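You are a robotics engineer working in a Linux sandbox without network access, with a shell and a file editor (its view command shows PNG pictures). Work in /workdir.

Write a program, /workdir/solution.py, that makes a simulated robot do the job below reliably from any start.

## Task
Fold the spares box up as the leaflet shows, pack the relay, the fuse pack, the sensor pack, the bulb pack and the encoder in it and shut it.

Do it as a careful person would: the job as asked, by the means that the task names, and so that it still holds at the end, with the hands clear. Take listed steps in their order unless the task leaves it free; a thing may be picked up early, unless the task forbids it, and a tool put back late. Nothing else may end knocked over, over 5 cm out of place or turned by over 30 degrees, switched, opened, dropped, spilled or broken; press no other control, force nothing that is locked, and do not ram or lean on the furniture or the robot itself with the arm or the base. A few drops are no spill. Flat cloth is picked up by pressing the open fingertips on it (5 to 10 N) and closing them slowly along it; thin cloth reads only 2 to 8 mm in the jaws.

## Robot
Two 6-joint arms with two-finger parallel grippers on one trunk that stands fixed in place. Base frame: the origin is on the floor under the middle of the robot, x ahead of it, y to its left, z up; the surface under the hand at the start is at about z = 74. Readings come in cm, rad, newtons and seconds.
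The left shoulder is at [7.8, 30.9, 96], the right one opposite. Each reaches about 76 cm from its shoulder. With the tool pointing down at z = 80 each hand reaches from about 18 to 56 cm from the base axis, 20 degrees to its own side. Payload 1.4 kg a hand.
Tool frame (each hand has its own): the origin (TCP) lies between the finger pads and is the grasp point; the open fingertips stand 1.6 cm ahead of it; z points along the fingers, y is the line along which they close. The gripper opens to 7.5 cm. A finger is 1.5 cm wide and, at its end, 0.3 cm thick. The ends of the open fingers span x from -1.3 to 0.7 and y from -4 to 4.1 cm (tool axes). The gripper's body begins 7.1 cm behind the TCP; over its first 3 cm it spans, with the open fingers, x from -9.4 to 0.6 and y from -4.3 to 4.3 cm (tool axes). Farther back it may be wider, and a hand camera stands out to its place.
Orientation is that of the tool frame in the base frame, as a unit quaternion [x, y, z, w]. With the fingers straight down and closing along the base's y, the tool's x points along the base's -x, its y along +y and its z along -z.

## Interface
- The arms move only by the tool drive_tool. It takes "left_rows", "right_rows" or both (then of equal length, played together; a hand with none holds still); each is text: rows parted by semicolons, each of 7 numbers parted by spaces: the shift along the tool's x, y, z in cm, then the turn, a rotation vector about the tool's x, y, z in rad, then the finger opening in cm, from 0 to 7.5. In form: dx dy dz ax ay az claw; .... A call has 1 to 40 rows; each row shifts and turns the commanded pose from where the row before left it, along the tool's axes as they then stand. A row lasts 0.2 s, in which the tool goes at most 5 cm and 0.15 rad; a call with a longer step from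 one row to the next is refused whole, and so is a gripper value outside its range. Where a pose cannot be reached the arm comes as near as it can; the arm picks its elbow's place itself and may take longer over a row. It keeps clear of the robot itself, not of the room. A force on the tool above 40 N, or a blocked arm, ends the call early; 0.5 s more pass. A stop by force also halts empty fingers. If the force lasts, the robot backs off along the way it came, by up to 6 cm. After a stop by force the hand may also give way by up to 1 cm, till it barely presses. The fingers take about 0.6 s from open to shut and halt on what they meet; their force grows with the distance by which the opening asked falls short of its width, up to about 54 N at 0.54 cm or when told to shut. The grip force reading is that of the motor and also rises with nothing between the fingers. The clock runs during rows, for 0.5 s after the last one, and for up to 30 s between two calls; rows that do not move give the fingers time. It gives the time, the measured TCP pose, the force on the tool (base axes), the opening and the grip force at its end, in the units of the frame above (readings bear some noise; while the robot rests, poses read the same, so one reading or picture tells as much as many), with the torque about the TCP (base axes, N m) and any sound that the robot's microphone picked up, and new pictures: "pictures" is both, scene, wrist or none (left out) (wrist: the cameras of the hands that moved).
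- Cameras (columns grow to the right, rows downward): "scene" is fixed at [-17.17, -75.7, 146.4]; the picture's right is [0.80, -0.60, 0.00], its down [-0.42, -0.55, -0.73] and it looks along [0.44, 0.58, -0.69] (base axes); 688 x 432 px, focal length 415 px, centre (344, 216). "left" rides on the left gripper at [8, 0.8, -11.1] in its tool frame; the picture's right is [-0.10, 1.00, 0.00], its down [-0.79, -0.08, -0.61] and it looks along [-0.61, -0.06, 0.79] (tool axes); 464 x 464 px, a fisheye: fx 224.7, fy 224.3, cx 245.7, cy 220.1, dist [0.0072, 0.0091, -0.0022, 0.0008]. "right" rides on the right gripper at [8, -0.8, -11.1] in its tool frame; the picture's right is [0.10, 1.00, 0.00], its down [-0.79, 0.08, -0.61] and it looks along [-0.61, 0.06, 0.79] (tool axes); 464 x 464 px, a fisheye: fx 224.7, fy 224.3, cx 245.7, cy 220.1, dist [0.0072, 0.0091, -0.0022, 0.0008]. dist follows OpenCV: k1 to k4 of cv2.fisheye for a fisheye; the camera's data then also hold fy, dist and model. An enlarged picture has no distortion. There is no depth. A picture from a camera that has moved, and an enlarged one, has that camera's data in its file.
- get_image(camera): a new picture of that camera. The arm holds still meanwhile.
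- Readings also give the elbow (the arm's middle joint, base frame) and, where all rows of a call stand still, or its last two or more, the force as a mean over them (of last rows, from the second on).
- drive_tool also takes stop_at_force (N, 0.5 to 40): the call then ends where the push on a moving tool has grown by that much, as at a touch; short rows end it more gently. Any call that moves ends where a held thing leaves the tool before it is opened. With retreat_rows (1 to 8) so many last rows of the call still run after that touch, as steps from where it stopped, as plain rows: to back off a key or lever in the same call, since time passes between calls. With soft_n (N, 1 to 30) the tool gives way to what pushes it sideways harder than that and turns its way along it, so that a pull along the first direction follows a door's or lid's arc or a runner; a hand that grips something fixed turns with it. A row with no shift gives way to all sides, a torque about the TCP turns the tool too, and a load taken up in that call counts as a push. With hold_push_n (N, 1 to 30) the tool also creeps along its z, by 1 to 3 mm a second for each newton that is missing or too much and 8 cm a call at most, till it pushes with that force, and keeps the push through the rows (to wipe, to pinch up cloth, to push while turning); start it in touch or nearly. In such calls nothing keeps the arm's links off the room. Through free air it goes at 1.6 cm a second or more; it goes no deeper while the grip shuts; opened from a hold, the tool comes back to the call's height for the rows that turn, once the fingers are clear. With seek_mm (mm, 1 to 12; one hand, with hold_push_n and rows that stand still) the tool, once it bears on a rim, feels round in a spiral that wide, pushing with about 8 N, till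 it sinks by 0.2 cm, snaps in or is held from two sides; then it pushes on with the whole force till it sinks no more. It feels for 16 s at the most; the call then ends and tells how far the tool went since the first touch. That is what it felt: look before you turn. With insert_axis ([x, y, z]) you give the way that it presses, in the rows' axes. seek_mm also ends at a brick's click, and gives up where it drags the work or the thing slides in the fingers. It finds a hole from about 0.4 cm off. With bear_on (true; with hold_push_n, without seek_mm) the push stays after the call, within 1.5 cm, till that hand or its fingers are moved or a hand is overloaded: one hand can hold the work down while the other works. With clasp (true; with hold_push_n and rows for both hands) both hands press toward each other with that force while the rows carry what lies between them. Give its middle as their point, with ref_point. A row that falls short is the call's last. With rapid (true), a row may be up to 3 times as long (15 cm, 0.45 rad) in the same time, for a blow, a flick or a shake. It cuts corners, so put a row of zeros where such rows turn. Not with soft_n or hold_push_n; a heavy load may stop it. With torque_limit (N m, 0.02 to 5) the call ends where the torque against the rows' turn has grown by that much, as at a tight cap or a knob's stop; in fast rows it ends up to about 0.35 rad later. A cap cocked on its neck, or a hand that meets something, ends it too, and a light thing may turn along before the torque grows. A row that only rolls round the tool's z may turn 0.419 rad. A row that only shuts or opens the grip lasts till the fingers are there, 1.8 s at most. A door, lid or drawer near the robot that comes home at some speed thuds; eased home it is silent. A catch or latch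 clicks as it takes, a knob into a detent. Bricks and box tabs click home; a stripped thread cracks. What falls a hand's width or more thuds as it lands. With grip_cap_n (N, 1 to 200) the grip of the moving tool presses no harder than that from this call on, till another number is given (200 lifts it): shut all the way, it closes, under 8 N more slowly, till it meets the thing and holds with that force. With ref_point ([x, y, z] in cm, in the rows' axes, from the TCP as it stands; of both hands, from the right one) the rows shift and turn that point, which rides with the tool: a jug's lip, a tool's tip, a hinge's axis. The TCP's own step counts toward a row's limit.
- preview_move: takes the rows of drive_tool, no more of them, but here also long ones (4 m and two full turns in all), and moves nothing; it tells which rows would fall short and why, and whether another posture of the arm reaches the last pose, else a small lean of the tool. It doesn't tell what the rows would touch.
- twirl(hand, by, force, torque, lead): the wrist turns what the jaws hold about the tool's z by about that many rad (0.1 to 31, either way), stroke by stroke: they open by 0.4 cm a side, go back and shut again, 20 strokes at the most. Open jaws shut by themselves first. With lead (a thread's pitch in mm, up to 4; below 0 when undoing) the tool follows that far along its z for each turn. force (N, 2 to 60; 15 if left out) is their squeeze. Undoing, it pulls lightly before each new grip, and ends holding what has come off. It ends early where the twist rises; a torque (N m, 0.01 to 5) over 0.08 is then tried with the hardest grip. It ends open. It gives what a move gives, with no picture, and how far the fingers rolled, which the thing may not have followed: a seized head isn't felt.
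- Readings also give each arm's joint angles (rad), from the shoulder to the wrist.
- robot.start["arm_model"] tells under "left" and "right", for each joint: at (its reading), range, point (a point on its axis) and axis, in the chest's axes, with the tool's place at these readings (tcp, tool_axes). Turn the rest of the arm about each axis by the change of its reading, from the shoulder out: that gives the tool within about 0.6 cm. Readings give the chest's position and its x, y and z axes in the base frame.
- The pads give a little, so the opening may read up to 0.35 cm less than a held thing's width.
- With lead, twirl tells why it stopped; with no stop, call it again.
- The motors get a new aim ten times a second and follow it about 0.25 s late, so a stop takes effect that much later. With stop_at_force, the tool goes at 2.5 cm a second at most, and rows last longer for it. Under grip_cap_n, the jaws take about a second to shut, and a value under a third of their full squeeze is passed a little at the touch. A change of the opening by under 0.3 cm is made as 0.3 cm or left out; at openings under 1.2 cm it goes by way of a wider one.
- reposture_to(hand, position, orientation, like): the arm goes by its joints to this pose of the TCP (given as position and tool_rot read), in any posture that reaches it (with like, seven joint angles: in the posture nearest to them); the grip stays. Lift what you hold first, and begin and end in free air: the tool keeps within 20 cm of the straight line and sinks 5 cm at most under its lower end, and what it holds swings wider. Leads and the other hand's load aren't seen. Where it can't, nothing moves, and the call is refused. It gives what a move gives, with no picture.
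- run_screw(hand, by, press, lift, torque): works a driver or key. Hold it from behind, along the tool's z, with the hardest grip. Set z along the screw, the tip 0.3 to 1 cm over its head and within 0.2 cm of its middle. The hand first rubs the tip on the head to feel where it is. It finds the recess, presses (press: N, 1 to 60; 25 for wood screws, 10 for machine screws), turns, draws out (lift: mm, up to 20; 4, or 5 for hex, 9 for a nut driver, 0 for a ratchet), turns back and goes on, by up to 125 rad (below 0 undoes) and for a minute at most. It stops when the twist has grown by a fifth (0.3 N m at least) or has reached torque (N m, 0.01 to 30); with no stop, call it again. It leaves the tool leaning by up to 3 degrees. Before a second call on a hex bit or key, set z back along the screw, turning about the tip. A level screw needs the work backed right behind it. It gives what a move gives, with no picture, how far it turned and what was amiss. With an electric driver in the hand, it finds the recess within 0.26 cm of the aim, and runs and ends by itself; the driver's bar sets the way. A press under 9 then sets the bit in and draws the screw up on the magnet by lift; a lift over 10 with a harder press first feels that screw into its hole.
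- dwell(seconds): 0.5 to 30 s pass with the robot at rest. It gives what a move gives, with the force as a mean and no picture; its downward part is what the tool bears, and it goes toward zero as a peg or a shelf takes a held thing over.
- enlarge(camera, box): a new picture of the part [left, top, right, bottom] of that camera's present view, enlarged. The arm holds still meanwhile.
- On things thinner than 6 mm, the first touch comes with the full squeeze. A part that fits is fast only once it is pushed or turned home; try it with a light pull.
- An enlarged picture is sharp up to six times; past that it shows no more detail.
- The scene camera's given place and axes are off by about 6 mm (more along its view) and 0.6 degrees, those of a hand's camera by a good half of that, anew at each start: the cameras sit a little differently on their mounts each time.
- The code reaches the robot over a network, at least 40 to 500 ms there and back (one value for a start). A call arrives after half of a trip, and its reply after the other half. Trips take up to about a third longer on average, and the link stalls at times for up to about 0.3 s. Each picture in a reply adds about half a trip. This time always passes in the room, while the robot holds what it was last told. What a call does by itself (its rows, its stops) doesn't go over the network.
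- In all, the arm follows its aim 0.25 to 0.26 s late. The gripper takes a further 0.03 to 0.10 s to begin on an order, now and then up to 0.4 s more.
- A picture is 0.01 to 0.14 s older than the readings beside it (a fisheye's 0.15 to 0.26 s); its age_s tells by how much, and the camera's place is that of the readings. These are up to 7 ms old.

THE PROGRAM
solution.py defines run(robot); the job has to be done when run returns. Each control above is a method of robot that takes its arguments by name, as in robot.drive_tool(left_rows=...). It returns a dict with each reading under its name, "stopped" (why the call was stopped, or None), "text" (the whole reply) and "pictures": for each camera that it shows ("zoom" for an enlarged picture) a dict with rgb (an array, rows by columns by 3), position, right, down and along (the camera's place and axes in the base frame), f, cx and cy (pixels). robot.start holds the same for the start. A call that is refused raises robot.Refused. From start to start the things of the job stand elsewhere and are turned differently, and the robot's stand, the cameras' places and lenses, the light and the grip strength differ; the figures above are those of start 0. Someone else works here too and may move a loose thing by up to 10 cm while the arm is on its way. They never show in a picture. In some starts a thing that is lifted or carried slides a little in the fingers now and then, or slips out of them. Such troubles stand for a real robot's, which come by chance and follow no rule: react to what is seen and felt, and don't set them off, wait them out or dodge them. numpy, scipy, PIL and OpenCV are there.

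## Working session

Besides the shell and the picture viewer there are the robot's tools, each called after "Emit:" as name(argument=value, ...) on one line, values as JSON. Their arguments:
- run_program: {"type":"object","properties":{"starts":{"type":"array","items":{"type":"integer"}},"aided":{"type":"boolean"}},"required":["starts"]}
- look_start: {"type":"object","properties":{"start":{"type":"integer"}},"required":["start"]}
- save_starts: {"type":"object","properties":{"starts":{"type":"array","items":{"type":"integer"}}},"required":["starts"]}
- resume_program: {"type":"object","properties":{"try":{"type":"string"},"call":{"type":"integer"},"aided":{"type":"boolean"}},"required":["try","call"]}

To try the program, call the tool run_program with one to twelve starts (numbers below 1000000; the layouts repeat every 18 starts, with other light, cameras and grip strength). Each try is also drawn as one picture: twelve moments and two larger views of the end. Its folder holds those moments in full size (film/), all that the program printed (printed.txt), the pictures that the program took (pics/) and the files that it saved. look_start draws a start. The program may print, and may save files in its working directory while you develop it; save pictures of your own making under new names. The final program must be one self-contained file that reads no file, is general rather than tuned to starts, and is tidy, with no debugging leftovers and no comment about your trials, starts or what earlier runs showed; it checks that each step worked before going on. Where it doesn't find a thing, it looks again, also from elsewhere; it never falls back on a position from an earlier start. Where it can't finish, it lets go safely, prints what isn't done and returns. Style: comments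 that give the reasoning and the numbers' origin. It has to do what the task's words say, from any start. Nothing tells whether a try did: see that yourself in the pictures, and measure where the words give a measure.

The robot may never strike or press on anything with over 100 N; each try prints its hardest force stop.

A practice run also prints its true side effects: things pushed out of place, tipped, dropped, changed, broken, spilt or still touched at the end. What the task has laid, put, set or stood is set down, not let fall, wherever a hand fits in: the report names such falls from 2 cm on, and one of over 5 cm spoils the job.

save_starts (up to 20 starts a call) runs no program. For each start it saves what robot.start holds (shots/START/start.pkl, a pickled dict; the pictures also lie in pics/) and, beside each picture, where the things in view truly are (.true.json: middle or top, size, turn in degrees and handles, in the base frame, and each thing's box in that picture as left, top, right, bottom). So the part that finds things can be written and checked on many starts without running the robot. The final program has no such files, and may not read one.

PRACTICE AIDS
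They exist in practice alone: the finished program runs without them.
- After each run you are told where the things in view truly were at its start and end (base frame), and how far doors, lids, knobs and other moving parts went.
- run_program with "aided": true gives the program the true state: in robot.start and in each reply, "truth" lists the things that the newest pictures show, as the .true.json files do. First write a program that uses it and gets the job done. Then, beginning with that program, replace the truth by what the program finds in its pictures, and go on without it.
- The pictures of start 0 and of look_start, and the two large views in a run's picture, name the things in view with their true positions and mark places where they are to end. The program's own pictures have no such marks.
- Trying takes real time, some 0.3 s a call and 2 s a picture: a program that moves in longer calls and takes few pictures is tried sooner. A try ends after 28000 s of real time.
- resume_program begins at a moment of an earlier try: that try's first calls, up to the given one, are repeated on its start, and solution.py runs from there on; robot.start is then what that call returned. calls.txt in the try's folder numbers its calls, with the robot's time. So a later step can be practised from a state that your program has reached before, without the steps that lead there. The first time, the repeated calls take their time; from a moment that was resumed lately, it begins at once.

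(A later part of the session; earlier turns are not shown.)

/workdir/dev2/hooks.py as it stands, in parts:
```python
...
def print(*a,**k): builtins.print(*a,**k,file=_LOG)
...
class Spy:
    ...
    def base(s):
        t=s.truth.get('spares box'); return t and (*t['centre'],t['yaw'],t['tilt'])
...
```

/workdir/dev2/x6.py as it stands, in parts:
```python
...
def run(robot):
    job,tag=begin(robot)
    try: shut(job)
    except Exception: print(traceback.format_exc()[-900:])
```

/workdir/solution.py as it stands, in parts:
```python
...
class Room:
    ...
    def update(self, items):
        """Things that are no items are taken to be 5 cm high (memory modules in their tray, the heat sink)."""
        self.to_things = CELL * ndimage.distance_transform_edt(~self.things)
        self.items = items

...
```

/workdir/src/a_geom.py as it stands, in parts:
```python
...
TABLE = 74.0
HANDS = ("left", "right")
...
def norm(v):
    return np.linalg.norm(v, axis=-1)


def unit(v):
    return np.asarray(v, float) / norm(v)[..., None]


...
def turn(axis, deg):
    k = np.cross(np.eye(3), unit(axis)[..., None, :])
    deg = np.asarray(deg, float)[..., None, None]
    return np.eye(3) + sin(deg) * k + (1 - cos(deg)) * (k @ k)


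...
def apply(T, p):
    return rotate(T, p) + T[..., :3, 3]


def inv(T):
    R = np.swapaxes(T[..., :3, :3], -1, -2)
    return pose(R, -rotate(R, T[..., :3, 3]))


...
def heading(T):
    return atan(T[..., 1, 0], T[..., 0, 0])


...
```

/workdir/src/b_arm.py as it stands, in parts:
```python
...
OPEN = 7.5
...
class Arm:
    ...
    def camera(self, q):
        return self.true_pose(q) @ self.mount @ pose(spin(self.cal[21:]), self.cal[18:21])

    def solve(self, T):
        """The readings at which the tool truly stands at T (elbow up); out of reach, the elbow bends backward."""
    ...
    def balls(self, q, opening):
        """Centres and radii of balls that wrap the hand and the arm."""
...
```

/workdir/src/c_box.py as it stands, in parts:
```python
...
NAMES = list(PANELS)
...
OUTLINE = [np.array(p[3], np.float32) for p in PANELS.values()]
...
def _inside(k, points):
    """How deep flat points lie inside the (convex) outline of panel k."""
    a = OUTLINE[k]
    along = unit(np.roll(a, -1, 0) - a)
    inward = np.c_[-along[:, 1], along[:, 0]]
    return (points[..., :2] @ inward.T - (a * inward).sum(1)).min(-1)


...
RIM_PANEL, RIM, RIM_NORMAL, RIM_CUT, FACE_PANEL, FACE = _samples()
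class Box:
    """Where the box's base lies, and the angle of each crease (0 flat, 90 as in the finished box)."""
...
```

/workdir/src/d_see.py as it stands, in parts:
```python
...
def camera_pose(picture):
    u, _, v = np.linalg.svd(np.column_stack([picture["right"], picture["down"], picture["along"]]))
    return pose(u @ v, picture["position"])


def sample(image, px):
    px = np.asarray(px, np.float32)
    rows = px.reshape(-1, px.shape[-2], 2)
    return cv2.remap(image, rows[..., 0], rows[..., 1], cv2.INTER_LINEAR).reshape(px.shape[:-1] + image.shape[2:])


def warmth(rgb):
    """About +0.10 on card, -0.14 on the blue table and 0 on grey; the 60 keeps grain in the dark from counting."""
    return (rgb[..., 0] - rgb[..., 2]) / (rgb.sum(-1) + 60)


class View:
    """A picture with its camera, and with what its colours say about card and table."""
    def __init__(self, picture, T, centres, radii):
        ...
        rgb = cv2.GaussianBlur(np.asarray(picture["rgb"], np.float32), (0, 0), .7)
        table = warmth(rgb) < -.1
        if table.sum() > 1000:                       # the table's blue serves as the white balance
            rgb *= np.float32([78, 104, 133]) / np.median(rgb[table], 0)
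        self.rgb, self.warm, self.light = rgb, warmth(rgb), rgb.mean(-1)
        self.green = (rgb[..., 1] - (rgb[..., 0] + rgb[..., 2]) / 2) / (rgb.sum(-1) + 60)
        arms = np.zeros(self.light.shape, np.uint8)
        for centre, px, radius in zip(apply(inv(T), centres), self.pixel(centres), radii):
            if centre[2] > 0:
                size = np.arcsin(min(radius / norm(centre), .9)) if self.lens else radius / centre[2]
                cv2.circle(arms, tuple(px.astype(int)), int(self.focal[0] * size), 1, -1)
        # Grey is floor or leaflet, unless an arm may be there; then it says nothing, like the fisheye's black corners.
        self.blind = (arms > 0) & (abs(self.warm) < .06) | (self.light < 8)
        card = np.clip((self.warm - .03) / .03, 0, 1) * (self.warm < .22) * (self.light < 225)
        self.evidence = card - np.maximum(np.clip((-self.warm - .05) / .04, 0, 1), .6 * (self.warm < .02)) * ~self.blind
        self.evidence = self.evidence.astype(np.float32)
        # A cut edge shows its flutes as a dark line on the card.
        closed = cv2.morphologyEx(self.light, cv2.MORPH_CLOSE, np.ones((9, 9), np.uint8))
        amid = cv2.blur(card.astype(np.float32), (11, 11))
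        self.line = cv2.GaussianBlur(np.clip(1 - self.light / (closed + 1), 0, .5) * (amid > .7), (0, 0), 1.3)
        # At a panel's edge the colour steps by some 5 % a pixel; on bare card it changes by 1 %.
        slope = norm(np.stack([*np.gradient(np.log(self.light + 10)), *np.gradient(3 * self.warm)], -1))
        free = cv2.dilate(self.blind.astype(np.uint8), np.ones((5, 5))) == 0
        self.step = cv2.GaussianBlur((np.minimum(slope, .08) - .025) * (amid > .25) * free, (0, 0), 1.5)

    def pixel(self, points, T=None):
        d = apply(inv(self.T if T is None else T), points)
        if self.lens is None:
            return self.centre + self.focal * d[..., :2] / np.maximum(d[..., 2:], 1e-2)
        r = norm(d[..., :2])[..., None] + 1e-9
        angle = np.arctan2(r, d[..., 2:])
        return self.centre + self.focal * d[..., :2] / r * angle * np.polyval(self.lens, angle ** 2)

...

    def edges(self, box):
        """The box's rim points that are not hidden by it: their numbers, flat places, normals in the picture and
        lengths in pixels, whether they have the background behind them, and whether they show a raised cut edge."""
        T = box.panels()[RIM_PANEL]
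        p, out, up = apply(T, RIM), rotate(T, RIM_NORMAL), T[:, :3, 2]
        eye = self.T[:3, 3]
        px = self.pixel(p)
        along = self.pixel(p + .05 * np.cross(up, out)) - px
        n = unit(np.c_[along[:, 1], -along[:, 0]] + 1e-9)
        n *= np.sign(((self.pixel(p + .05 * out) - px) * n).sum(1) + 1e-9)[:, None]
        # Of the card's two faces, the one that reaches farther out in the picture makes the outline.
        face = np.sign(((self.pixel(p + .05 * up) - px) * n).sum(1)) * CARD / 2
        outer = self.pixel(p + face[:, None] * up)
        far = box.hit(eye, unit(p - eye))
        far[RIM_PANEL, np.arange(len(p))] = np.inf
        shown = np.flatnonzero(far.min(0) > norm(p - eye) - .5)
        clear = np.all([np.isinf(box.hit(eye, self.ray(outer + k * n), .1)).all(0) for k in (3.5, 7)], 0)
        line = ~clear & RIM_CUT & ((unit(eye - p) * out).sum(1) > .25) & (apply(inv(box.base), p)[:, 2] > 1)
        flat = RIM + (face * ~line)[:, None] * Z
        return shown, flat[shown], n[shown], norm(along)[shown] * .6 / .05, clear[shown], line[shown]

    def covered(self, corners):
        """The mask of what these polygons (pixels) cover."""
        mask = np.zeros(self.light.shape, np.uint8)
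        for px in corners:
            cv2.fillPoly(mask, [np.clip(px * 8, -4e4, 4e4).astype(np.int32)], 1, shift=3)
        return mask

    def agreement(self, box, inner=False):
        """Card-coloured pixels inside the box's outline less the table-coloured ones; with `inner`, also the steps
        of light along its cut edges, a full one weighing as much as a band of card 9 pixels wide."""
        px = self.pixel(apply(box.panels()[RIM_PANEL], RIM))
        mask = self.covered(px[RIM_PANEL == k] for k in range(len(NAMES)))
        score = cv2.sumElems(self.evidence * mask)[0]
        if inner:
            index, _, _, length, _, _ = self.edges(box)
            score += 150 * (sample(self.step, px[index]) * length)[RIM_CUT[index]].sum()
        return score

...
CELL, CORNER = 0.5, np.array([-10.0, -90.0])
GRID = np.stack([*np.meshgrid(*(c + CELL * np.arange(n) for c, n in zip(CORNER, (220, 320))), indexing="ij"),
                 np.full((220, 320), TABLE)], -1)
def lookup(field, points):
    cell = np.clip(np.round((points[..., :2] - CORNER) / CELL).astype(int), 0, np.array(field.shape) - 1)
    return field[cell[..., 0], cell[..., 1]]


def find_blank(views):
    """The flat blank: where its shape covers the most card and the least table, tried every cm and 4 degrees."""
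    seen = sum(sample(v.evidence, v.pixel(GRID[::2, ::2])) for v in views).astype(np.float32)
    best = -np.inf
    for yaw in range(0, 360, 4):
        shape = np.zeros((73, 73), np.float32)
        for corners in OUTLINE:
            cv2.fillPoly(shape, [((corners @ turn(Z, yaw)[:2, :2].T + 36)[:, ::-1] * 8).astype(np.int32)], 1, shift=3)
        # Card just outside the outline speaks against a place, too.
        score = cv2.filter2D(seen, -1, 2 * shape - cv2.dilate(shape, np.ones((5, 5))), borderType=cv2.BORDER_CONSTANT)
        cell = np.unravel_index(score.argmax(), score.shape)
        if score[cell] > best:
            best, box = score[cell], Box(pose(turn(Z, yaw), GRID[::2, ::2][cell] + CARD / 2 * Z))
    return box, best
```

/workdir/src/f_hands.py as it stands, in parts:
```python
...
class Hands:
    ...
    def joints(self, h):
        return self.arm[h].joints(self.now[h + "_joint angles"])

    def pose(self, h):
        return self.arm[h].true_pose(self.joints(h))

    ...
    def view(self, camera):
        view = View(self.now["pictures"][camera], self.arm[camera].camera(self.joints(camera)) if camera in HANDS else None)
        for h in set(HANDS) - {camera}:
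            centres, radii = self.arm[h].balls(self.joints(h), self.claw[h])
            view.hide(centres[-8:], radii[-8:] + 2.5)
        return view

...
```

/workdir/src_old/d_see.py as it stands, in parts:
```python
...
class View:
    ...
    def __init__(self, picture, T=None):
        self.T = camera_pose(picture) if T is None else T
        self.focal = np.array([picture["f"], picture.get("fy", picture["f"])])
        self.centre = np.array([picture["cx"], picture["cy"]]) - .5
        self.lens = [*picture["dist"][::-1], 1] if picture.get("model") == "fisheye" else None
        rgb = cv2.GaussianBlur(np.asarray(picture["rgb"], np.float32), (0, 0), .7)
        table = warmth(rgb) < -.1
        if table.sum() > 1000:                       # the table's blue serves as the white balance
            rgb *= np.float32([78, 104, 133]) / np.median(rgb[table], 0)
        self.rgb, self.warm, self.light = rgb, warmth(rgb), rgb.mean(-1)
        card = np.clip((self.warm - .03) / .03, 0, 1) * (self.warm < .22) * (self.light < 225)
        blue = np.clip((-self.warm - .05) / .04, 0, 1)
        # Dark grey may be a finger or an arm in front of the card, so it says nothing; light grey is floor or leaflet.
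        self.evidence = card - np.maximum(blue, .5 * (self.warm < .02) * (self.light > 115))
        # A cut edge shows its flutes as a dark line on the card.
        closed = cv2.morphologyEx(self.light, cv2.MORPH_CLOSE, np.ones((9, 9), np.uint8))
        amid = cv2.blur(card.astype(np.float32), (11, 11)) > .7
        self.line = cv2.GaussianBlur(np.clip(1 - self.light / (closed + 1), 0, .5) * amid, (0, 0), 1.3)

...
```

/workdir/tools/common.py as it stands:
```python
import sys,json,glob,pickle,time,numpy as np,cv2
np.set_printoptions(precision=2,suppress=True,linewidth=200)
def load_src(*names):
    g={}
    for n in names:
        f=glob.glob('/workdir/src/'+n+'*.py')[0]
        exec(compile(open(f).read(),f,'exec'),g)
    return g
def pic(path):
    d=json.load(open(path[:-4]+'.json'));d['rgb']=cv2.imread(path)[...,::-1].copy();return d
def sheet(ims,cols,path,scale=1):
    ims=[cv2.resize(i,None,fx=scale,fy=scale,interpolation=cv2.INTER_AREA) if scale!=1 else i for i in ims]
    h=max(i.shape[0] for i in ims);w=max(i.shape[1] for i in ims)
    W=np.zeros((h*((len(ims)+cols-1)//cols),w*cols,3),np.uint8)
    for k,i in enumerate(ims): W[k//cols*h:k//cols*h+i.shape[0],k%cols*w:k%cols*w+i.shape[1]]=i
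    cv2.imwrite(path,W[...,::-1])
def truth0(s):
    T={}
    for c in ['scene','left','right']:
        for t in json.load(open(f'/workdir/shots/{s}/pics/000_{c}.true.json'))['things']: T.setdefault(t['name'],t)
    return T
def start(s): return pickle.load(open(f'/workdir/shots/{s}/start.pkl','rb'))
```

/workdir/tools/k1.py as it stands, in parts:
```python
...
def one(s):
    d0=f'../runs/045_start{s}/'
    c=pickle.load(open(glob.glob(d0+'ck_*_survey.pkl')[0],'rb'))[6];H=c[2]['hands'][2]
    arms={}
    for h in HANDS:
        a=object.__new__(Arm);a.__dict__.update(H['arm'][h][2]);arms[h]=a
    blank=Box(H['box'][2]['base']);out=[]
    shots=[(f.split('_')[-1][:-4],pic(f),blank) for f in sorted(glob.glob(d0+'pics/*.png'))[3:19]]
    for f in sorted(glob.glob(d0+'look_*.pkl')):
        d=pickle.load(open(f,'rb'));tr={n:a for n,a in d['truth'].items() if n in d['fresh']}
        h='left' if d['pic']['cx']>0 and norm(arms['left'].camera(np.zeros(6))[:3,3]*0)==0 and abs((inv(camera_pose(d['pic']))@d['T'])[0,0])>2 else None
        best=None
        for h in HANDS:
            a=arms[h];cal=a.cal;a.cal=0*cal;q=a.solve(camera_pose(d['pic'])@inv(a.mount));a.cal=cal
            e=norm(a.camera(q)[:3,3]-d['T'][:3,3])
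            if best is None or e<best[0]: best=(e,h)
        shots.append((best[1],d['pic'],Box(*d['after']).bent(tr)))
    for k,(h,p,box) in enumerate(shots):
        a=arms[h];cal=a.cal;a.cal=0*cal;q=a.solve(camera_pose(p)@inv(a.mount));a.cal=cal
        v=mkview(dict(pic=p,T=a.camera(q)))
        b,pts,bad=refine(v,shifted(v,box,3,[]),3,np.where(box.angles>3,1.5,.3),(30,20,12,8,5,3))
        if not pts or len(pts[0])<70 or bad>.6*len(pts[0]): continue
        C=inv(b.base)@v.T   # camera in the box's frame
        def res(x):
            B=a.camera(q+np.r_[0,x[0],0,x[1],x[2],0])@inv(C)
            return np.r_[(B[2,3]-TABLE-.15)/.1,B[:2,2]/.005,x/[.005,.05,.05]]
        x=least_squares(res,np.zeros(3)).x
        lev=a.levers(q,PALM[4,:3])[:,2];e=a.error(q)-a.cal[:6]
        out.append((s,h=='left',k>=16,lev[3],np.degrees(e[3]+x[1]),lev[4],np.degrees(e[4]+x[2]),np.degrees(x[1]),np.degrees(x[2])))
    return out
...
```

View /workdir/pics/a.png

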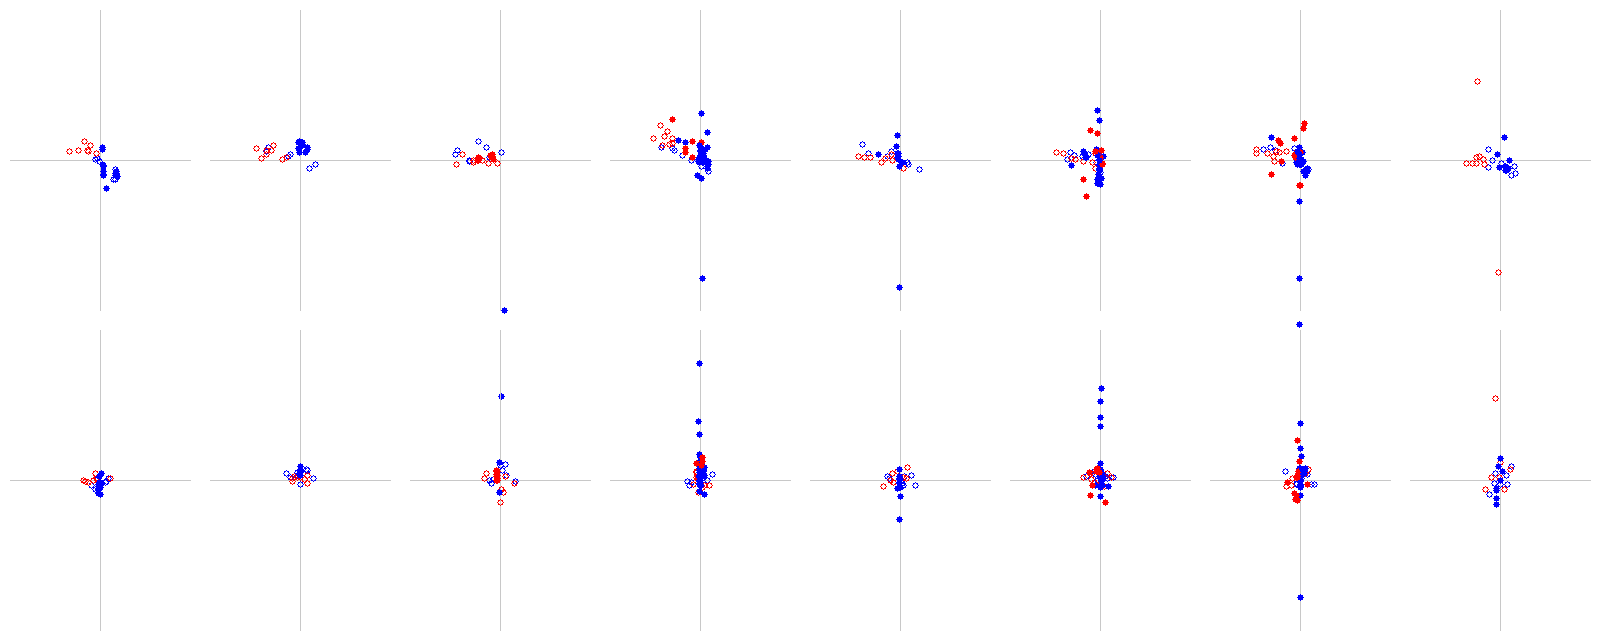

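```bash
cd /workdir/tools; sed -i "s/        out.append((s,/        if max(abs(x[1:]))>.02: print(s,h,k,([''for _ in range(16)]+[f[-7:-4] for f in sorted(glob.glob(d0+'look_*.pkl'))])[k],len(pts[0]),bad,np.degrees(x),'q',np.degrees(q).round(),'room %.0f'%a.room(q),'res %.1f'%norm(res(x)[:3]),flush=True)\n        out.append((s,/" k1.py; python3 k1.py; grep -E "Fold|draw|Poke|Lift|look\[" ../runs/045_start4/log.txt | cut -c1-60 | head -24 | tr '\n' '|' | sed 's/  */ /g'
```

```text
2 right 20 072 147 27 [ 3.06 -7.88 -0.43] q [21. 35. 95. 52. -0. 84.] room 34 res 7.3
2 right 21 079 145 25 [ 1.83 -4.99  0.59] q [23. 37. 96. 51. -0. 69.] room 37 res 4.3
4 right 33 173 106 29 [-0.48  1.02  1.93] q [-11.  48.  70.  70.  -3. -12.] room 18 res 1.1
4 right 36 200 130 21 [ 1.36  1.59 -0.38] q [ 9. 44. 83. 55. -1. 67.] room 33 res 2.8
4 right 40 234 150 20 [ 2.22 -3.94  3.88] q [ -6.   7. 138.  37.  -1.  44.] room 37 res 8.8
4 right 41 242 116 23 [ 0.71 -0.58  1.52] q [-12.   8. 137.  37.  -1.  37.] room 38 res 2.7
6 right 23 111 136 34 [ 2.36 -4.27 -1.33] q [ 44.  18. 122.  39.  -0. -49.] room 49 res 6.8
9 right 22 092 123 8 [2.07 1.33 0.21] q [ 16.  69.  30.  80.   2. -51.] room 2 res 3.4
9 right 23 104 124 9 [2.36 1.66 0.36] q [ 16.  69.  29.  80.   3. -51.] room 1 res 3.9
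9 right 27 137 116 38 [ 1.29 -0.29  3.06] q [ 20.  54.  60.  65.   3. -47.] room 23 res 2.2
9 right 37 216 164 21 [ 0.9  -0.34  1.79] q [ 32.  57.  60.  62.   2. -33.] room 26 res 1.6
9 left 39 232 182 61 [ 0.38 -1.23 -0.53] q [-20.  20. 122.  23. -35.  57.] room 53 res 1.4
9 right 44 261 198 14 [ 0.83 -0.78  2.08] q [ 32.  54.  60.  62.   3. -33.] room 26 res 1.5
9 right 45 265 149 22 [ 1.25 -0.8   2.61] q [ 32.  57.  60.  63.   3. -34.] room 25 res 2.2
11 right 39 238 163 9 [ 0.68 -1.4   1.05] q [  5.  12. 132.  37.   1.  53.] room 43 res 2.4
11 left 42 262 141 50 [-0.52  1.24 -0.48] q [-36.  49.  72.  63. -10. -48.] room 25 res 1.1
11 right 44 279 138 37 [ 2.34 -5.49  1.89] q [  6.  13. 130.  37.   2.  53.] room 45 res 7.9
11 right 45 288 113 17 [ 1.84 -3.93 -3.91] q [ 16.  13. 132.  36.   1. 104.] room 14 res 6.3
11 left 47 305 119 32 [ 0.3  -0.65  1.34] q [-51.  27. 115.   7.  -9.  56.] room 60 res 1.1
14 left 9  147 85 [-2.5   2.7   6.93] q [ -69.   12.   93.   51.   -3. -101.] room 17 res 10.9
14 left 10  167 42 [-1.87 -0.02  2.72] q [-54.   2. 116.  37. -18. -46.] room 51 res 11.4
305 [[0.17 0.19]
 [0.61 0.57]
 [4.26 3.05]]
Fold right side right 5 -1 0 28 inset 2.08| look[39 84s] r ok d [ 0.18 -0.11 0. ] 0.1 at [ 48.2 -26.| look[49 102s] r ok d [ 0.09 -0.05 0.01] 0.1 at [ 48.1 -26|Fold right side right 5 -1 0 28 inset 2.32| look[59 121s] r ok d [ 0.03 0.06 -0. ] -0.2 at [ 48.1 -2|Fold right side right 5 -1 0 28 inset 2.65| look[68 149s] r ok d [ 0.01 -0.07 0.02] 0.1 at [ 48.1 -26|Fold right side right 5 -1 0 28 inset 5.03| look[76 174s] r ok d [-0.04 0.02 -0.02] -0.0 at [ 48.1 -2|Fold right side right 5 -1 0 28 inset 5.60| look[86 202s] r ok d [-0.18 -0.04 0. ] -0.1 at [ 48.3 -2|Fold left side right 2.5 1 15 42 inset 2.08| look[88 206s] r ok d [-0.04 0.16 -0.15]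 -0.2 at [ 48.3 -2| look[98 223s] r ok d [ 0.35 -0.01 0.05] -0.0 at [ 47.9 -2|Fold left side right 5 1 0 42 inset 2.46| look[101 226s] r ok d [-0.1 0.02 0.01] 0.2 at [ 48. -2| look[111 242s] r ok d [1.8 0.11 0.05] -0.3 at [ 46.3 -26.|Fold left side right 5 1 0 42 inset 2.93| look[114 245s] r ok d [-0.06 0.03 0.01] 0.1 at [ 46.3 -2| look[122 262s] r BAD d [0. 0. 0.] 0.0 at [ 46.3 -26.2] 166|Fold left side right 5 1 0 42 inset 4.82| look[125 266s] r ok d [ 2.47 -0.07 0.02] -1.2 at [ 43.9 -| look[133 281s] r ok d [ 1.34 -0.22 0.01] -0.4 at [ 42.7 -|Fold left side right 5 1 0 42 inset 5.55|
```

```bash
cd /workdir; python3 - <<'E'
s=open('src/d_see.py').read()
s=s.replace("            if centre[2] > 0:\n","            if centre[2] > 0 and norm(centre) > radius + 1:\n")
s=s.replace('''    def covered(self, corners):
        """The mask of what these polygons (pixels) cover."""
        mask = np.zeros(self.light.shape, np.uint8)
        for px in corners:
            cv2.fillPoly(mask, [np.clip(px * 8, -4e4, 4e4).astype(np.int32)], 1, shift=3)
        return mask

''','').replace("mask = self.covered(px[RIM_PANEL == k] for k in range(len(NAMES)))","mask = filled(self.light.shape, [px[RIM_PANEL == k] for k in range(len(NAMES))])")
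s=s.replace('''def warmth(rgb):''','''def filled(shape, polygons):
    mask = np.zeros(shape, np.float32)
    for corners in polygons:
        cv2.fillPoly(mask, [np.clip(corners * 8, -4e4, 4e4).round().astype(np.int32)], 1, shift=3)
    return mask


def warmth(rgb):''')
s=s.replace('''        shape = np.zeros((73, 73), np.float32)
        for corners in OUTLINE:
            cv2.fillPoly(shape, [((corners @ turn(Z, yaw)[:2, :2].T + 36)[:, ::-1] * 8).astype(np.int32)], 1, shift=3)
''','''        shape = filled((73, 73), [(corners @ turn(Z, yaw)[:2, :2].T + 36)[:, ::-1] for corners in OUTLINE])
''')
s=s.replace("""        self.evidence = card - np.maximum(np.clip((-self.warm - .05) / .04, 0, 1), .6 * (self.warm < .02)) * ~self.blind
        self.evidence = self.evidence.astype(np.float32)
""","""        blue = np.clip((-self.warm - .05) / .04, 0, 1)
        self.evidence = (card - np.maximum(blue, .6 * (self.warm < .02)) * ~self.blind).astype(np.float32)
""")
s=s.replace('''    def edges(self, box):''','''    def at_height(self, rays, z):
        return self.T[:3, 3] + rays * (z - self.T[2, 3]) / np.minimum(rays[..., 2:], -1e-3)

    def edges(self, box):''')
open('src/d_see.py','w').write(s)
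E
cat > src/e_room.py <<'E'


# ---------------------------------------------------------------------------------------------------- the items
# Length, width and height, measured on pictures. The encoder is round.
SIZES = {"relay": (3.6, 2.8, 2.2), "fuse pack": (5.5, 3, 1.8), "sensor pack": (6.6, 3, 2.2), "bulb pack": (4.8, 3.4, 2),
         "encoder": (3.8, 3.8, 2.4)}


class Item:
    """A thing to pack; T is the pose of the middle of its foot."""

    def __init__(self, name, T=None):
        self.name, self.T, self.size = name, T, np.array(SIZES[name])
        grid = np.array(list(itertools.product(np.linspace(-1, 1, 7), np.linspace(-1, 1, 5), (0, 1, 2))))
        if name == "encoder":
            grid[:, :2] /= np.maximum(norm(grid[:, :2]), 1)[:, None]
        self.points = grid * self.size / 2

    def cloud(self):
        return apply(self.T, self.points)


def likeness(view, name):
    """Where the picture has this item's own colour, and how much each pixel speaks for the item (1) or for the table
    or card round it (-1). The packs have white labels; the encoder is dark grey, with glare and white print."""
    warm, green = view.warm, view.green
    colours = {"relay": (warm > .26) & (green > -.09), "fuse pack": (warm > .1) & (green < -.07),
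               "sensor pack": warm < -.26, "bulb pack": green > .06}
    coloured = np.any(list(colours.values()), 0)
    grey = (warm > -.08) & (warm < .045) & ~coloured
    own = colours.get(name, grey & (view.light < 115)) & ~view.blind
    fits = own | grey & (name != "relay")
    return own, (np.where(fits, 1, np.where(grey | coloured, 0, -1)) * ~view.blind).astype(np.float32)


def spot(view, name, wanted):
    """The places, among those that `wanted` allows, where the picture shows the item, with how well: up to 2 if the
    item's outline is full of it and has only table or card round it."""
    own, fits = likeness(view, name)
    item, cell, half = Item(name), .12, 70
    count, _, stats, middles = cv2.connectedComponentsWithStats(cv2.morphologyEx(own.astype(np.uint8), cv2.MORPH_CLOSE, np.ones((5, 5))))
    patch = np.stack([*np.meshgrid(*[cell * np.arange(-half, half + 1)] * 2), np.zeros((2 * half + 1,) * 2)], -1)
    found = []
    for k in range(1, count):
        ray = view.ray(middles[k])
        seed = view.at_height(ray, TABLE + item.size[2] / 2) - item.size[2] / 2 * Z
        scale = view.focal[0] / norm(seed - view.T[:3, 3])
        share = stats[k, cv2.CC_STAT_AREA] / scale ** 2 / item.size[:2].prod()
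        if ray[2] > -.35 or scale < 3 or not (.4 if name in ("relay", "encoder") else .06) < share < 2.2 or not wanted(seed):
            continue
        # The picture and the item's outline are both cast on the table, where a shift is all that is left to find.
        middle = view.at_height(ray, TABLE)
        px, best = view.pixel(middle + patch), (-np.inf,)
        seen = sample(fits, px)
        for yaws in ([0],) if name == "encoder" else (np.arange(0, 180, 12), np.arange(-8, 9, 2)):
            for yaw in yaws + (best[1] if len(best) > 1 else 0) * np.ones(1):
                cast = view.at_height(unit(apply(pose(turn(Z, yaw), seed), item.points) - view.T[:3, 3]), TABLE)
                shape = filled((101, 101), [cv2.convexHull(((cast - middle)[:, :2] / cell + 50).astype(np.float32))])
                ring = cv2.dilate(shape, np.ones((11, 11))) - shape
                score = cv2.matchTemplate(seen, shape / shape.sum() - ring / ring.sum(), cv2.TM_CCORR)
                _, top, _, (x, y) = cv2.minMaxLoc(score)
                if top > best[0]:
                    best = (top, yaw, x, y, shape)
        quality, yaw, x, y, shape = best
        tint = (sample(own.astype(np.float32), px)[y:y + 101, x:x + 101] * shape).sum() / shape.sum()
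        if quality > 1 and tint > (.45 if name in ("relay", "encoder") else .08):
            found.append((quality, scale, pose(turn(Z, yaw), seed + cell * np.array([x + 50 - half, y + 50 - half, 0]))))
    return found


# ---------------------------------------------------------------------------------------------------- the room
def to_platform(points):
    """Distance to the plate that carries the arms (up to x = 15.5, z from 78 to 88.5), less the 1 cm that the robot
    itself keeps from it."""
    return np.hypot(np.maximum(points[..., 0] - 15.5, 0), np.maximum(abs(points[..., 2] - 83.25) - 5.25, 0)) - 1


class Room:
    """What stands on the table and has to stay. Only a cell that has shown the table's blue, or lay under the blank or
    an item, counts as free."""

    def __init__(self, views, blank, items=()):
        blue, white, seen = (np.zeros(GRID.shape[:2]) for _ in range(3))
        for v in views:
            px = v.pixel(GRID)
            # Far off, a pixel covers more than a cell, and small errors of the camera's angle count for much.
            valid = (sample(np.float32(~v.blind), px) > .9) & (norm(GRID - v.T[:3, 3]) < (65 if v.lens else 200))
            warm = sample(v.warm, px)
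            blue += valid * (warm < -.08) * (warm > -.24) * (abs(sample(v.green, px)) < .04) * (1 if v.lens else .6)
            white += valid * (abs(warm) < .05) * (sample(v.light, px) > 140)
            seen += valid
        under = np.max([_inside(k, apply(inv(blank.base), GRID)) for k in range(len(NAMES))], 0) > -.7
        bare = ndimage.binary_opening(blue > np.clip(.3 * seen, np.minimum(1.5, .5 * seen), None), np.ones((3, 3)))
        patch, _ = ndimage.label(bare | under)
        bare &= patch == lookup(patch, blank.base[:3, 3])
        top = filled(bare.shape, [cv2.boxPoints(cv2.minAreaRect(np.argwhere(bare)[:, ::-1]))])
        self.inland = CELL * (ndimage.distance_transform_edt(top) - ndimage.distance_transform_edt(1 - top))
        for item in items:                 # seen aslant, an item hides some 2 cm of table behind it
            under |= cKDTree(item.cloud()).query(GRID, distance_upper_bound=3)[0] < 2.2
        self.things = ndimage.binary_opening((self.inland > 1.5) & ~bare & ~under, np.ones((3, 3)))
        # The leaflets are the only tall things: white from most sides, and far wider than any label.
        tall = ndimage.binary_opening(self.things & (white > .4 * seen), np.ones((7, 7)))
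        tall = ndimage.binary_dilation(tall, iterations=8, mask=self.things)
        self.to_things, self.to_tall = (CELL * ndimage.distance_transform_edt(~mask) for mask in (self.things, tall))

    def gap(self, points):
        """Distance from points to the robot's own platform or the nearest thing on the table. All but the leaflets
        are taken to be 5 cm high, as the memory modules in their tray are."""
        return np.min([to_platform(points), lookup(self.to_tall, points),
                       np.hypot(lookup(self.to_things, points), np.maximum(points[..., 2] - TABLE - 5, 0))], 0)


def find_item(views, name, room, others):
    """The place that most pictures agree on, as the nearest of them shows it; None if none shows the item clearly."""
    wanted = lambda p: lookup(room.inland, p) > -1 and all(norm(p - other.T[:3, 3]) > 2.5 for other in others)
    found = [f for view in views for f in spot(view, name, wanted) if f[0] > 1.3]
    if not found:
        return None
    places = np.array([T[:3, 3] for _, _, T in found])
    near = cdist(places, places) < 2.5
    group = near[(near @ [quality - 1.2 for quality, _, _ in found]).argmax()]
    return max(itertools.compress(found, group), key=lambda f: f[1] * (f[0] - 1))[2]
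E
cd tools; cat > i2.py <<'E'
from common import *
g=load_src('a','b','c','d','e');globals().update(g)
from multiprocessing import Pool
cv2.setNumThreads(1)
def views(run):
    d0=f'../runs/{run}/';s=int(run.split('start')[1]);st=start(s)
    c=pickle.load(open(glob.glob(d0+'ck_*_survey.pkl')[0],'rb'))[6];H=c[2]['hands'][2] if 'hands' in c[2] else c[2]
    arms={}
    for h in HANDS:
        a=object.__new__(Arm);a.__dict__.update(H['arm'][h][2]);arms[h]=a
    V=[]
    b=[arms[h].balls(arms[h].joints(st[h+'_joint angles']),OPEN) for h in HANDS]
    V.append(View(st['pictures']['scene'],camera_pose(st['pictures']['scene']),np.vstack([x[0] for x in b]),np.concatenate([x[1] for x in b])+2.5))
    for f in sorted(glob.glob(d0+'pics/*.png'))[3:19]:
        p=pic(f);a=arms[f.split('_')[-1][:-4]];cal=a.cal;a.cal=0*cal;q=a.solve(camera_pose(p)@inv(a.mount));a.cal=cal
        c,r=a.balls(q,OPEN);V.append(View(p,a.camera(q),c,r+.5))
    return V,Box(H['box'][2]['base']),s,arms
def one(run):
    V,blank,s,_=views(run);T=truth0(s);room=Room(V,blank);items=[];out=run;t0=time.time()
    for n in SIZES:
        P=find_item(V,n,room,items)
        if P is not None: items.append(Item(n,P))
        off=blank.base[:2,3]-T['spares box']['centre'][:2]
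        out+=' | '+n[:3]+(' none' if P is None else ' %s ?'%P[:2,3].round() if n not in T else ' %.1f %.0f'%(norm(P[:2,3]-off-T[n]['centre'][:2]),(heading(P)-T[n]['yaw']+90)%180-90))
        if n in T and abs(np.array(T[n]['size'])-SIZES[n]).max()>.05: out+='SIZE'
    room=Room(V,blank,items)
    im=np.zeros(GRID.shape,np.uint8);im[room.inland>0]=(60,90,160);im[room.things]=(0,200,0);im[room.to_tall==0]=(255,255,255)
    for P,col in [(blank.cloud(),(255,200,0))]+[(i.cloud(),(255,0,0)) for i in items]:
        c=np.clip(np.round((P[:,:2]-CORNER)/CELL).astype(int),0,[219,319]);im[c[:,0],c[:,1]]=col
    return out+' %.1fs'%(time.time()-t0),im[::-1,::-1][:180,20:260]
RUNS=['045_start%d'%s for s in (0,1,2,4,6,9,11,14)]+['036_start%d'%s for s in (3,5,8,17)]
if __name__=='__main__':
    R=Pool(2).map(one,RUNS)
    for r in R: print(r[0])
    sheet([r[1] for r in R],4,'../pics/a.png',2)
E
python3 i2.py
```

```text
045_start0 | rel none | fus 0.8 4 | sen 1.2 7 | bul 0.6 1 | enc 0.5 -33 2.6s
045_start1 | rel 0.3 7 | fus 0.3 -1 | sen 0.2 -2 | bul 0.5 -1 | enc 0.3 63 2.4s
045_start2 | rel none | fus 0.3 2 | sen 0.6 -6 | bul 0.8 -2 | enc none 2.6s
045_start4 | rel none | fus 1.5 2 | sen none | bul 0.9 0 | enc 1.9 -20 2.3s
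045_start6 | rel 0.2 -2 | fus 0.4 -3 | sen 0.3 -4 | bul 0.4 -1 | enc 0.4 2 2.2s
045_start9 | rel none | fus 0.9 -3 | sen none | bul 1.2 -4 | enc none 2.3s
045_start11 | rel 0.2 1 | fus 0.2 -2 | sen 0.2 -6 | bul 0.6 2 | enc none 2.0s
045_start14 | rel none | fus 0.1 -3 | sen 0.2 -2 | bul 0.2 1 | enc none 2.1s
036_start3 | rel none | fus 1.0 -1 | sen 0.6 -4 | bul 1.3 1 | enc none 2.5s
036_start5 | rel none | fus 0.1 -1 | sen 0.2 0 | bul 0.1 0 | enc 0.2 -41 3.2s
036_start8 | rel none | fus 0.4 0 | sen 0.3 5 | bul 0.3 -2 | enc 0.5 -11 2.6s
036_start17 | rel none | fus 0.1 -2 | sen 0.3 2 | bul 0.4 2 | enc 0.6 -4 2.4s
```

View /workdir/pics/a.png

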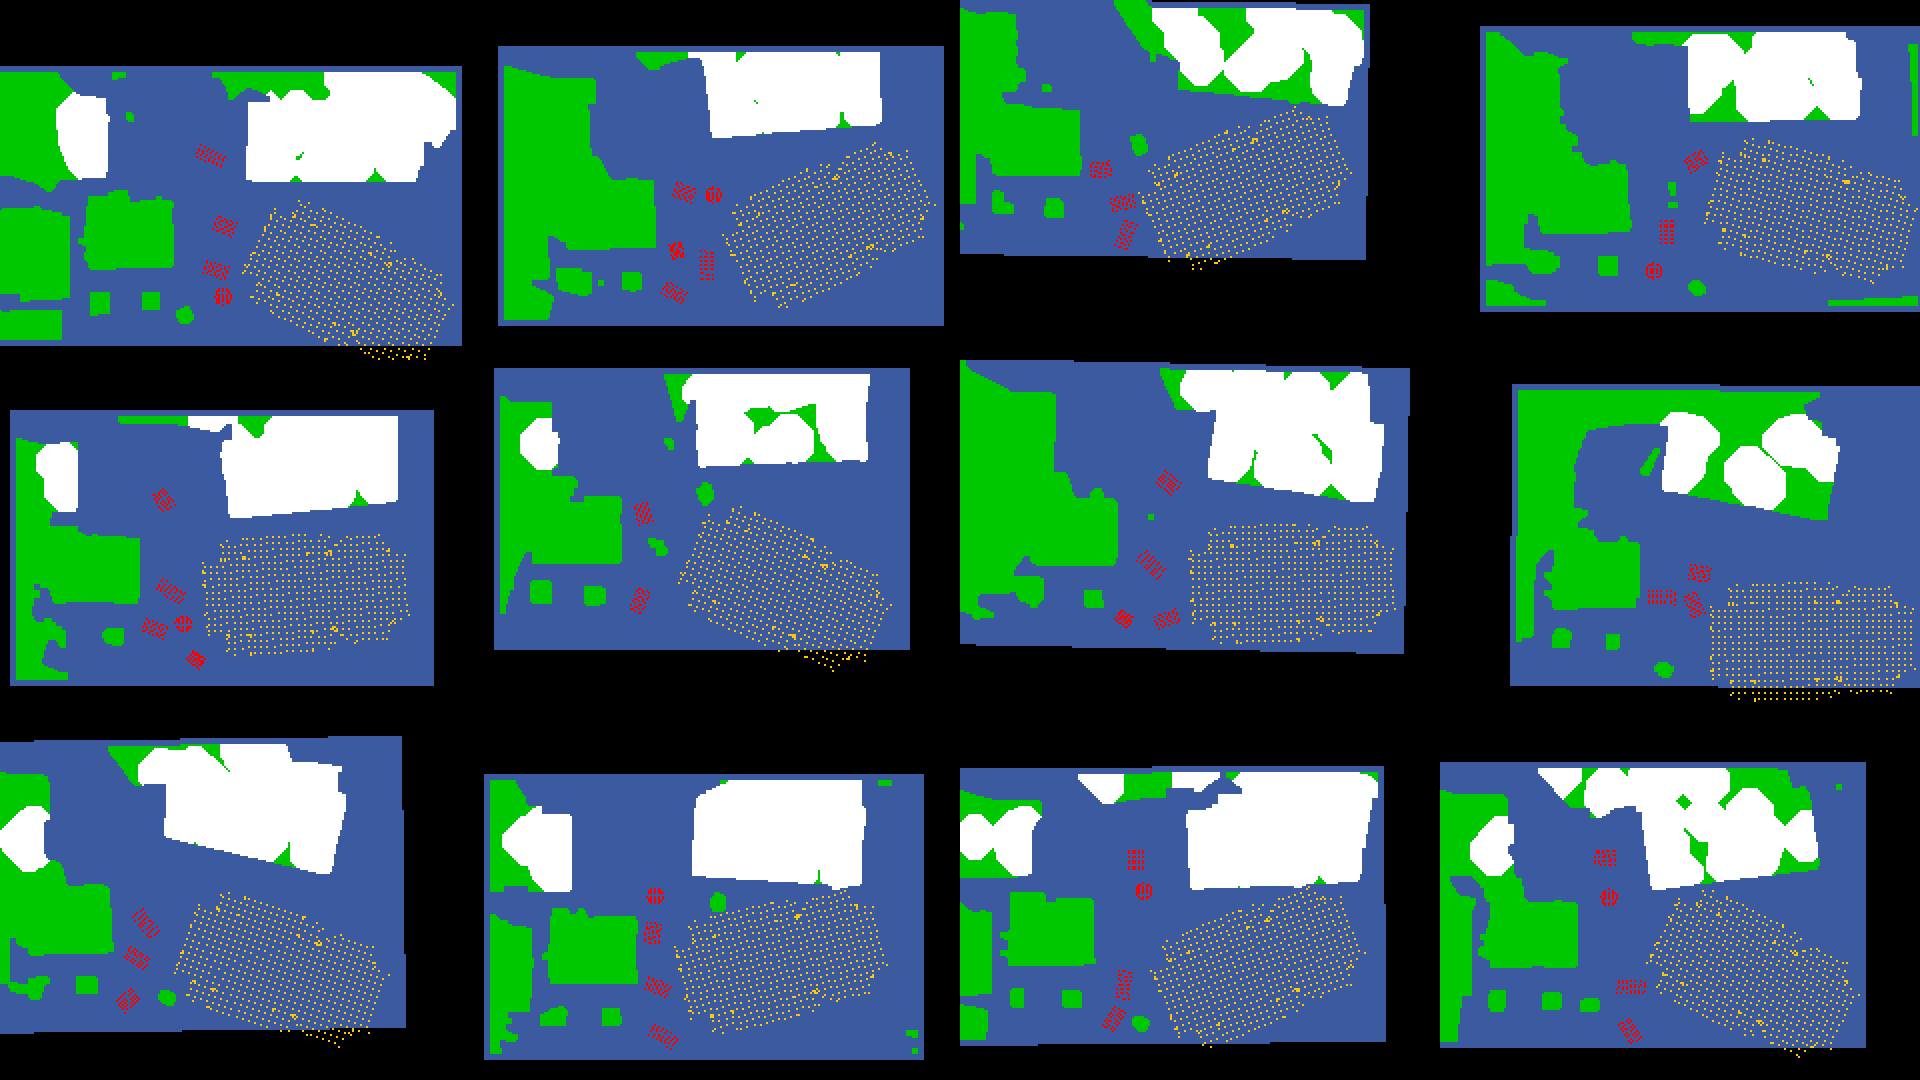

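```bash
cd /workdir/tools; sed -i 's/    fits = own | grey \& (name != "relay")\n//' ../src/e_room.py; python3 - <<'E'
s=open('../src/e_room.py').read()
s=s.replace('''    fits = own | grey & (name != "relay")
    return own, (np.where(fits, 1, np.where(grey | coloured, 0, -1)) * ~view.blind).astype(np.float32)''','''    return own, (np.where(own | grey, 1, np.where(coloured, 0, -1)) * ~view.blind).astype(np.float32)''')
s=s.replace("iterations=8, mask","iterations=16, mask")
open('../src/e_room.py','w').write(s)
E
cat > i3.py <<'E'
from i2 import *
ims=[]
for run,n in [('045_start0','relay'),('045_start4','relay'),('045_start4','sensor pack'),('045_start9','sensor pack'),('045_start11','encoder'),('045_start14','encoder'),('036_start3','encoder'),('045_start2','encoder')]:
    V,blank,s,_=views(run);T=truth0(s)
    if n not in T: print(run,'no truth');continue
    c=np.array(T[n]['centre']);R=[]
    for v in V:
        px=v.pixel(c);d=norm(c-v.T[:3,3])
        if 10<min(px) and px[0]<v.light.shape[1]-10 and px[1]<v.light.shape[0]-10 and v.light[int(px[1]),int(px[0])]>8:
            f=spot(v,n,lambda p:norm(p[:2]-c[:2])<5);R.append((d,v,px,f))
    R.sort(key=lambda r:r[0]);print(run,n,c,[(round(r[0]),[round(float(f[0]),1) for f in r[3]]) for r in R])
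    for d,v,px,f in (R*4)[:4]:
        r=int(v.focal[0]*6/d);own,fits=likeness(v,n)
        for im in (v.rgb,np.dstack([own*255,(fits+1)*127,v.blind*255])):
            ims.append(cv2.resize(cv2.getRectSubPix(np.clip(im,0,255).astype(np.uint8),(2*r,2*r),tuple(map(float,px))),(100,100)))
sheet(ims,16,'../pics/a.png')
E
python3 i3.py
```

```text
045_start0 relay [21.5 12.7 75.1] [(29, [1.2]), (29, [1.3]), (30, [1.1]), (31, []), (31, [1.2]), (40, [1.2]), (41, [1.2]), (41, []), (41, [1.1]), (48, []), (56, []), (60, []), (60, []), (64, []), (120, [])]
045_start4 relay [28.7 -5.5 75.1] [(21, [1.4]), (23, [1.4]), (25, [1.2]), (26, []), (27, []), (28, []), (31, []), (31, []), (34, []), (38, []), (39, []), (41, []), (49, []), (55, []), (57, []), (110, [])]
045_start4 sensor pack [51.6 -0.4 75.1] [(30, [1.2]), (34, []), (35, []), (36, []), (36, []), (37, []), (38, []), (39, []), (40, []), (47, [1.0]), (48, []), (50, []), (59, []), (59, []), (61, []), (123, [1.2])]
045_start9 sensor pack [52.5 16.9 75.1] [(25, [1.3]), (30, [1.2]), (35, []), (38, []), (39, [1.3]), (42, [1.2]), (45, [1.2]), (47, [1.2]), (47, [1.2]), (48, [1.2]), (50, []), (60, [1.1]), (62, []), (64, []), (67, [1.0]), (110, [1.2])]
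045_start11 encoder [59.1 11.5 75.2] [(31, [1.3]), (34, []), (38, []), (44, []), (44, []), (45, []), (47, []), (48, []), (52, []), (54, []), (54, []), (58, []), (63, []), (63, []), (73, []), (116, [])]
045_start14 encoder [ 56.5 -11.5  75.2] [(36, []), (40, [1.2]), (41, []), (47, []), (47, []), (47, [1.2]), (48, []), (49, []), (49, []), (53, []), (54, []), (55, []), (56, []), (59, []), (188, [])]
036_start3 encoder [67.1 23.1 75.2] [(45, []), (50, []), (54, []), (55, []), (56, []), (60, []), (60, [1.2]), (62, [1.1]), (65, []), (66, []), (67, []), (68, []), (70, []), (75, []), (129, [1.1])]
045_start2 encoder [74.9 15.  75.2] [(40, []), (51, []), (53, []), (55, []), (56, []), (59, []), (60, []), (60, []), (61, []), (61, []), (63, []), (63, []), (67, []), (67, []), (67, []), (69, []), (123, [])]
```

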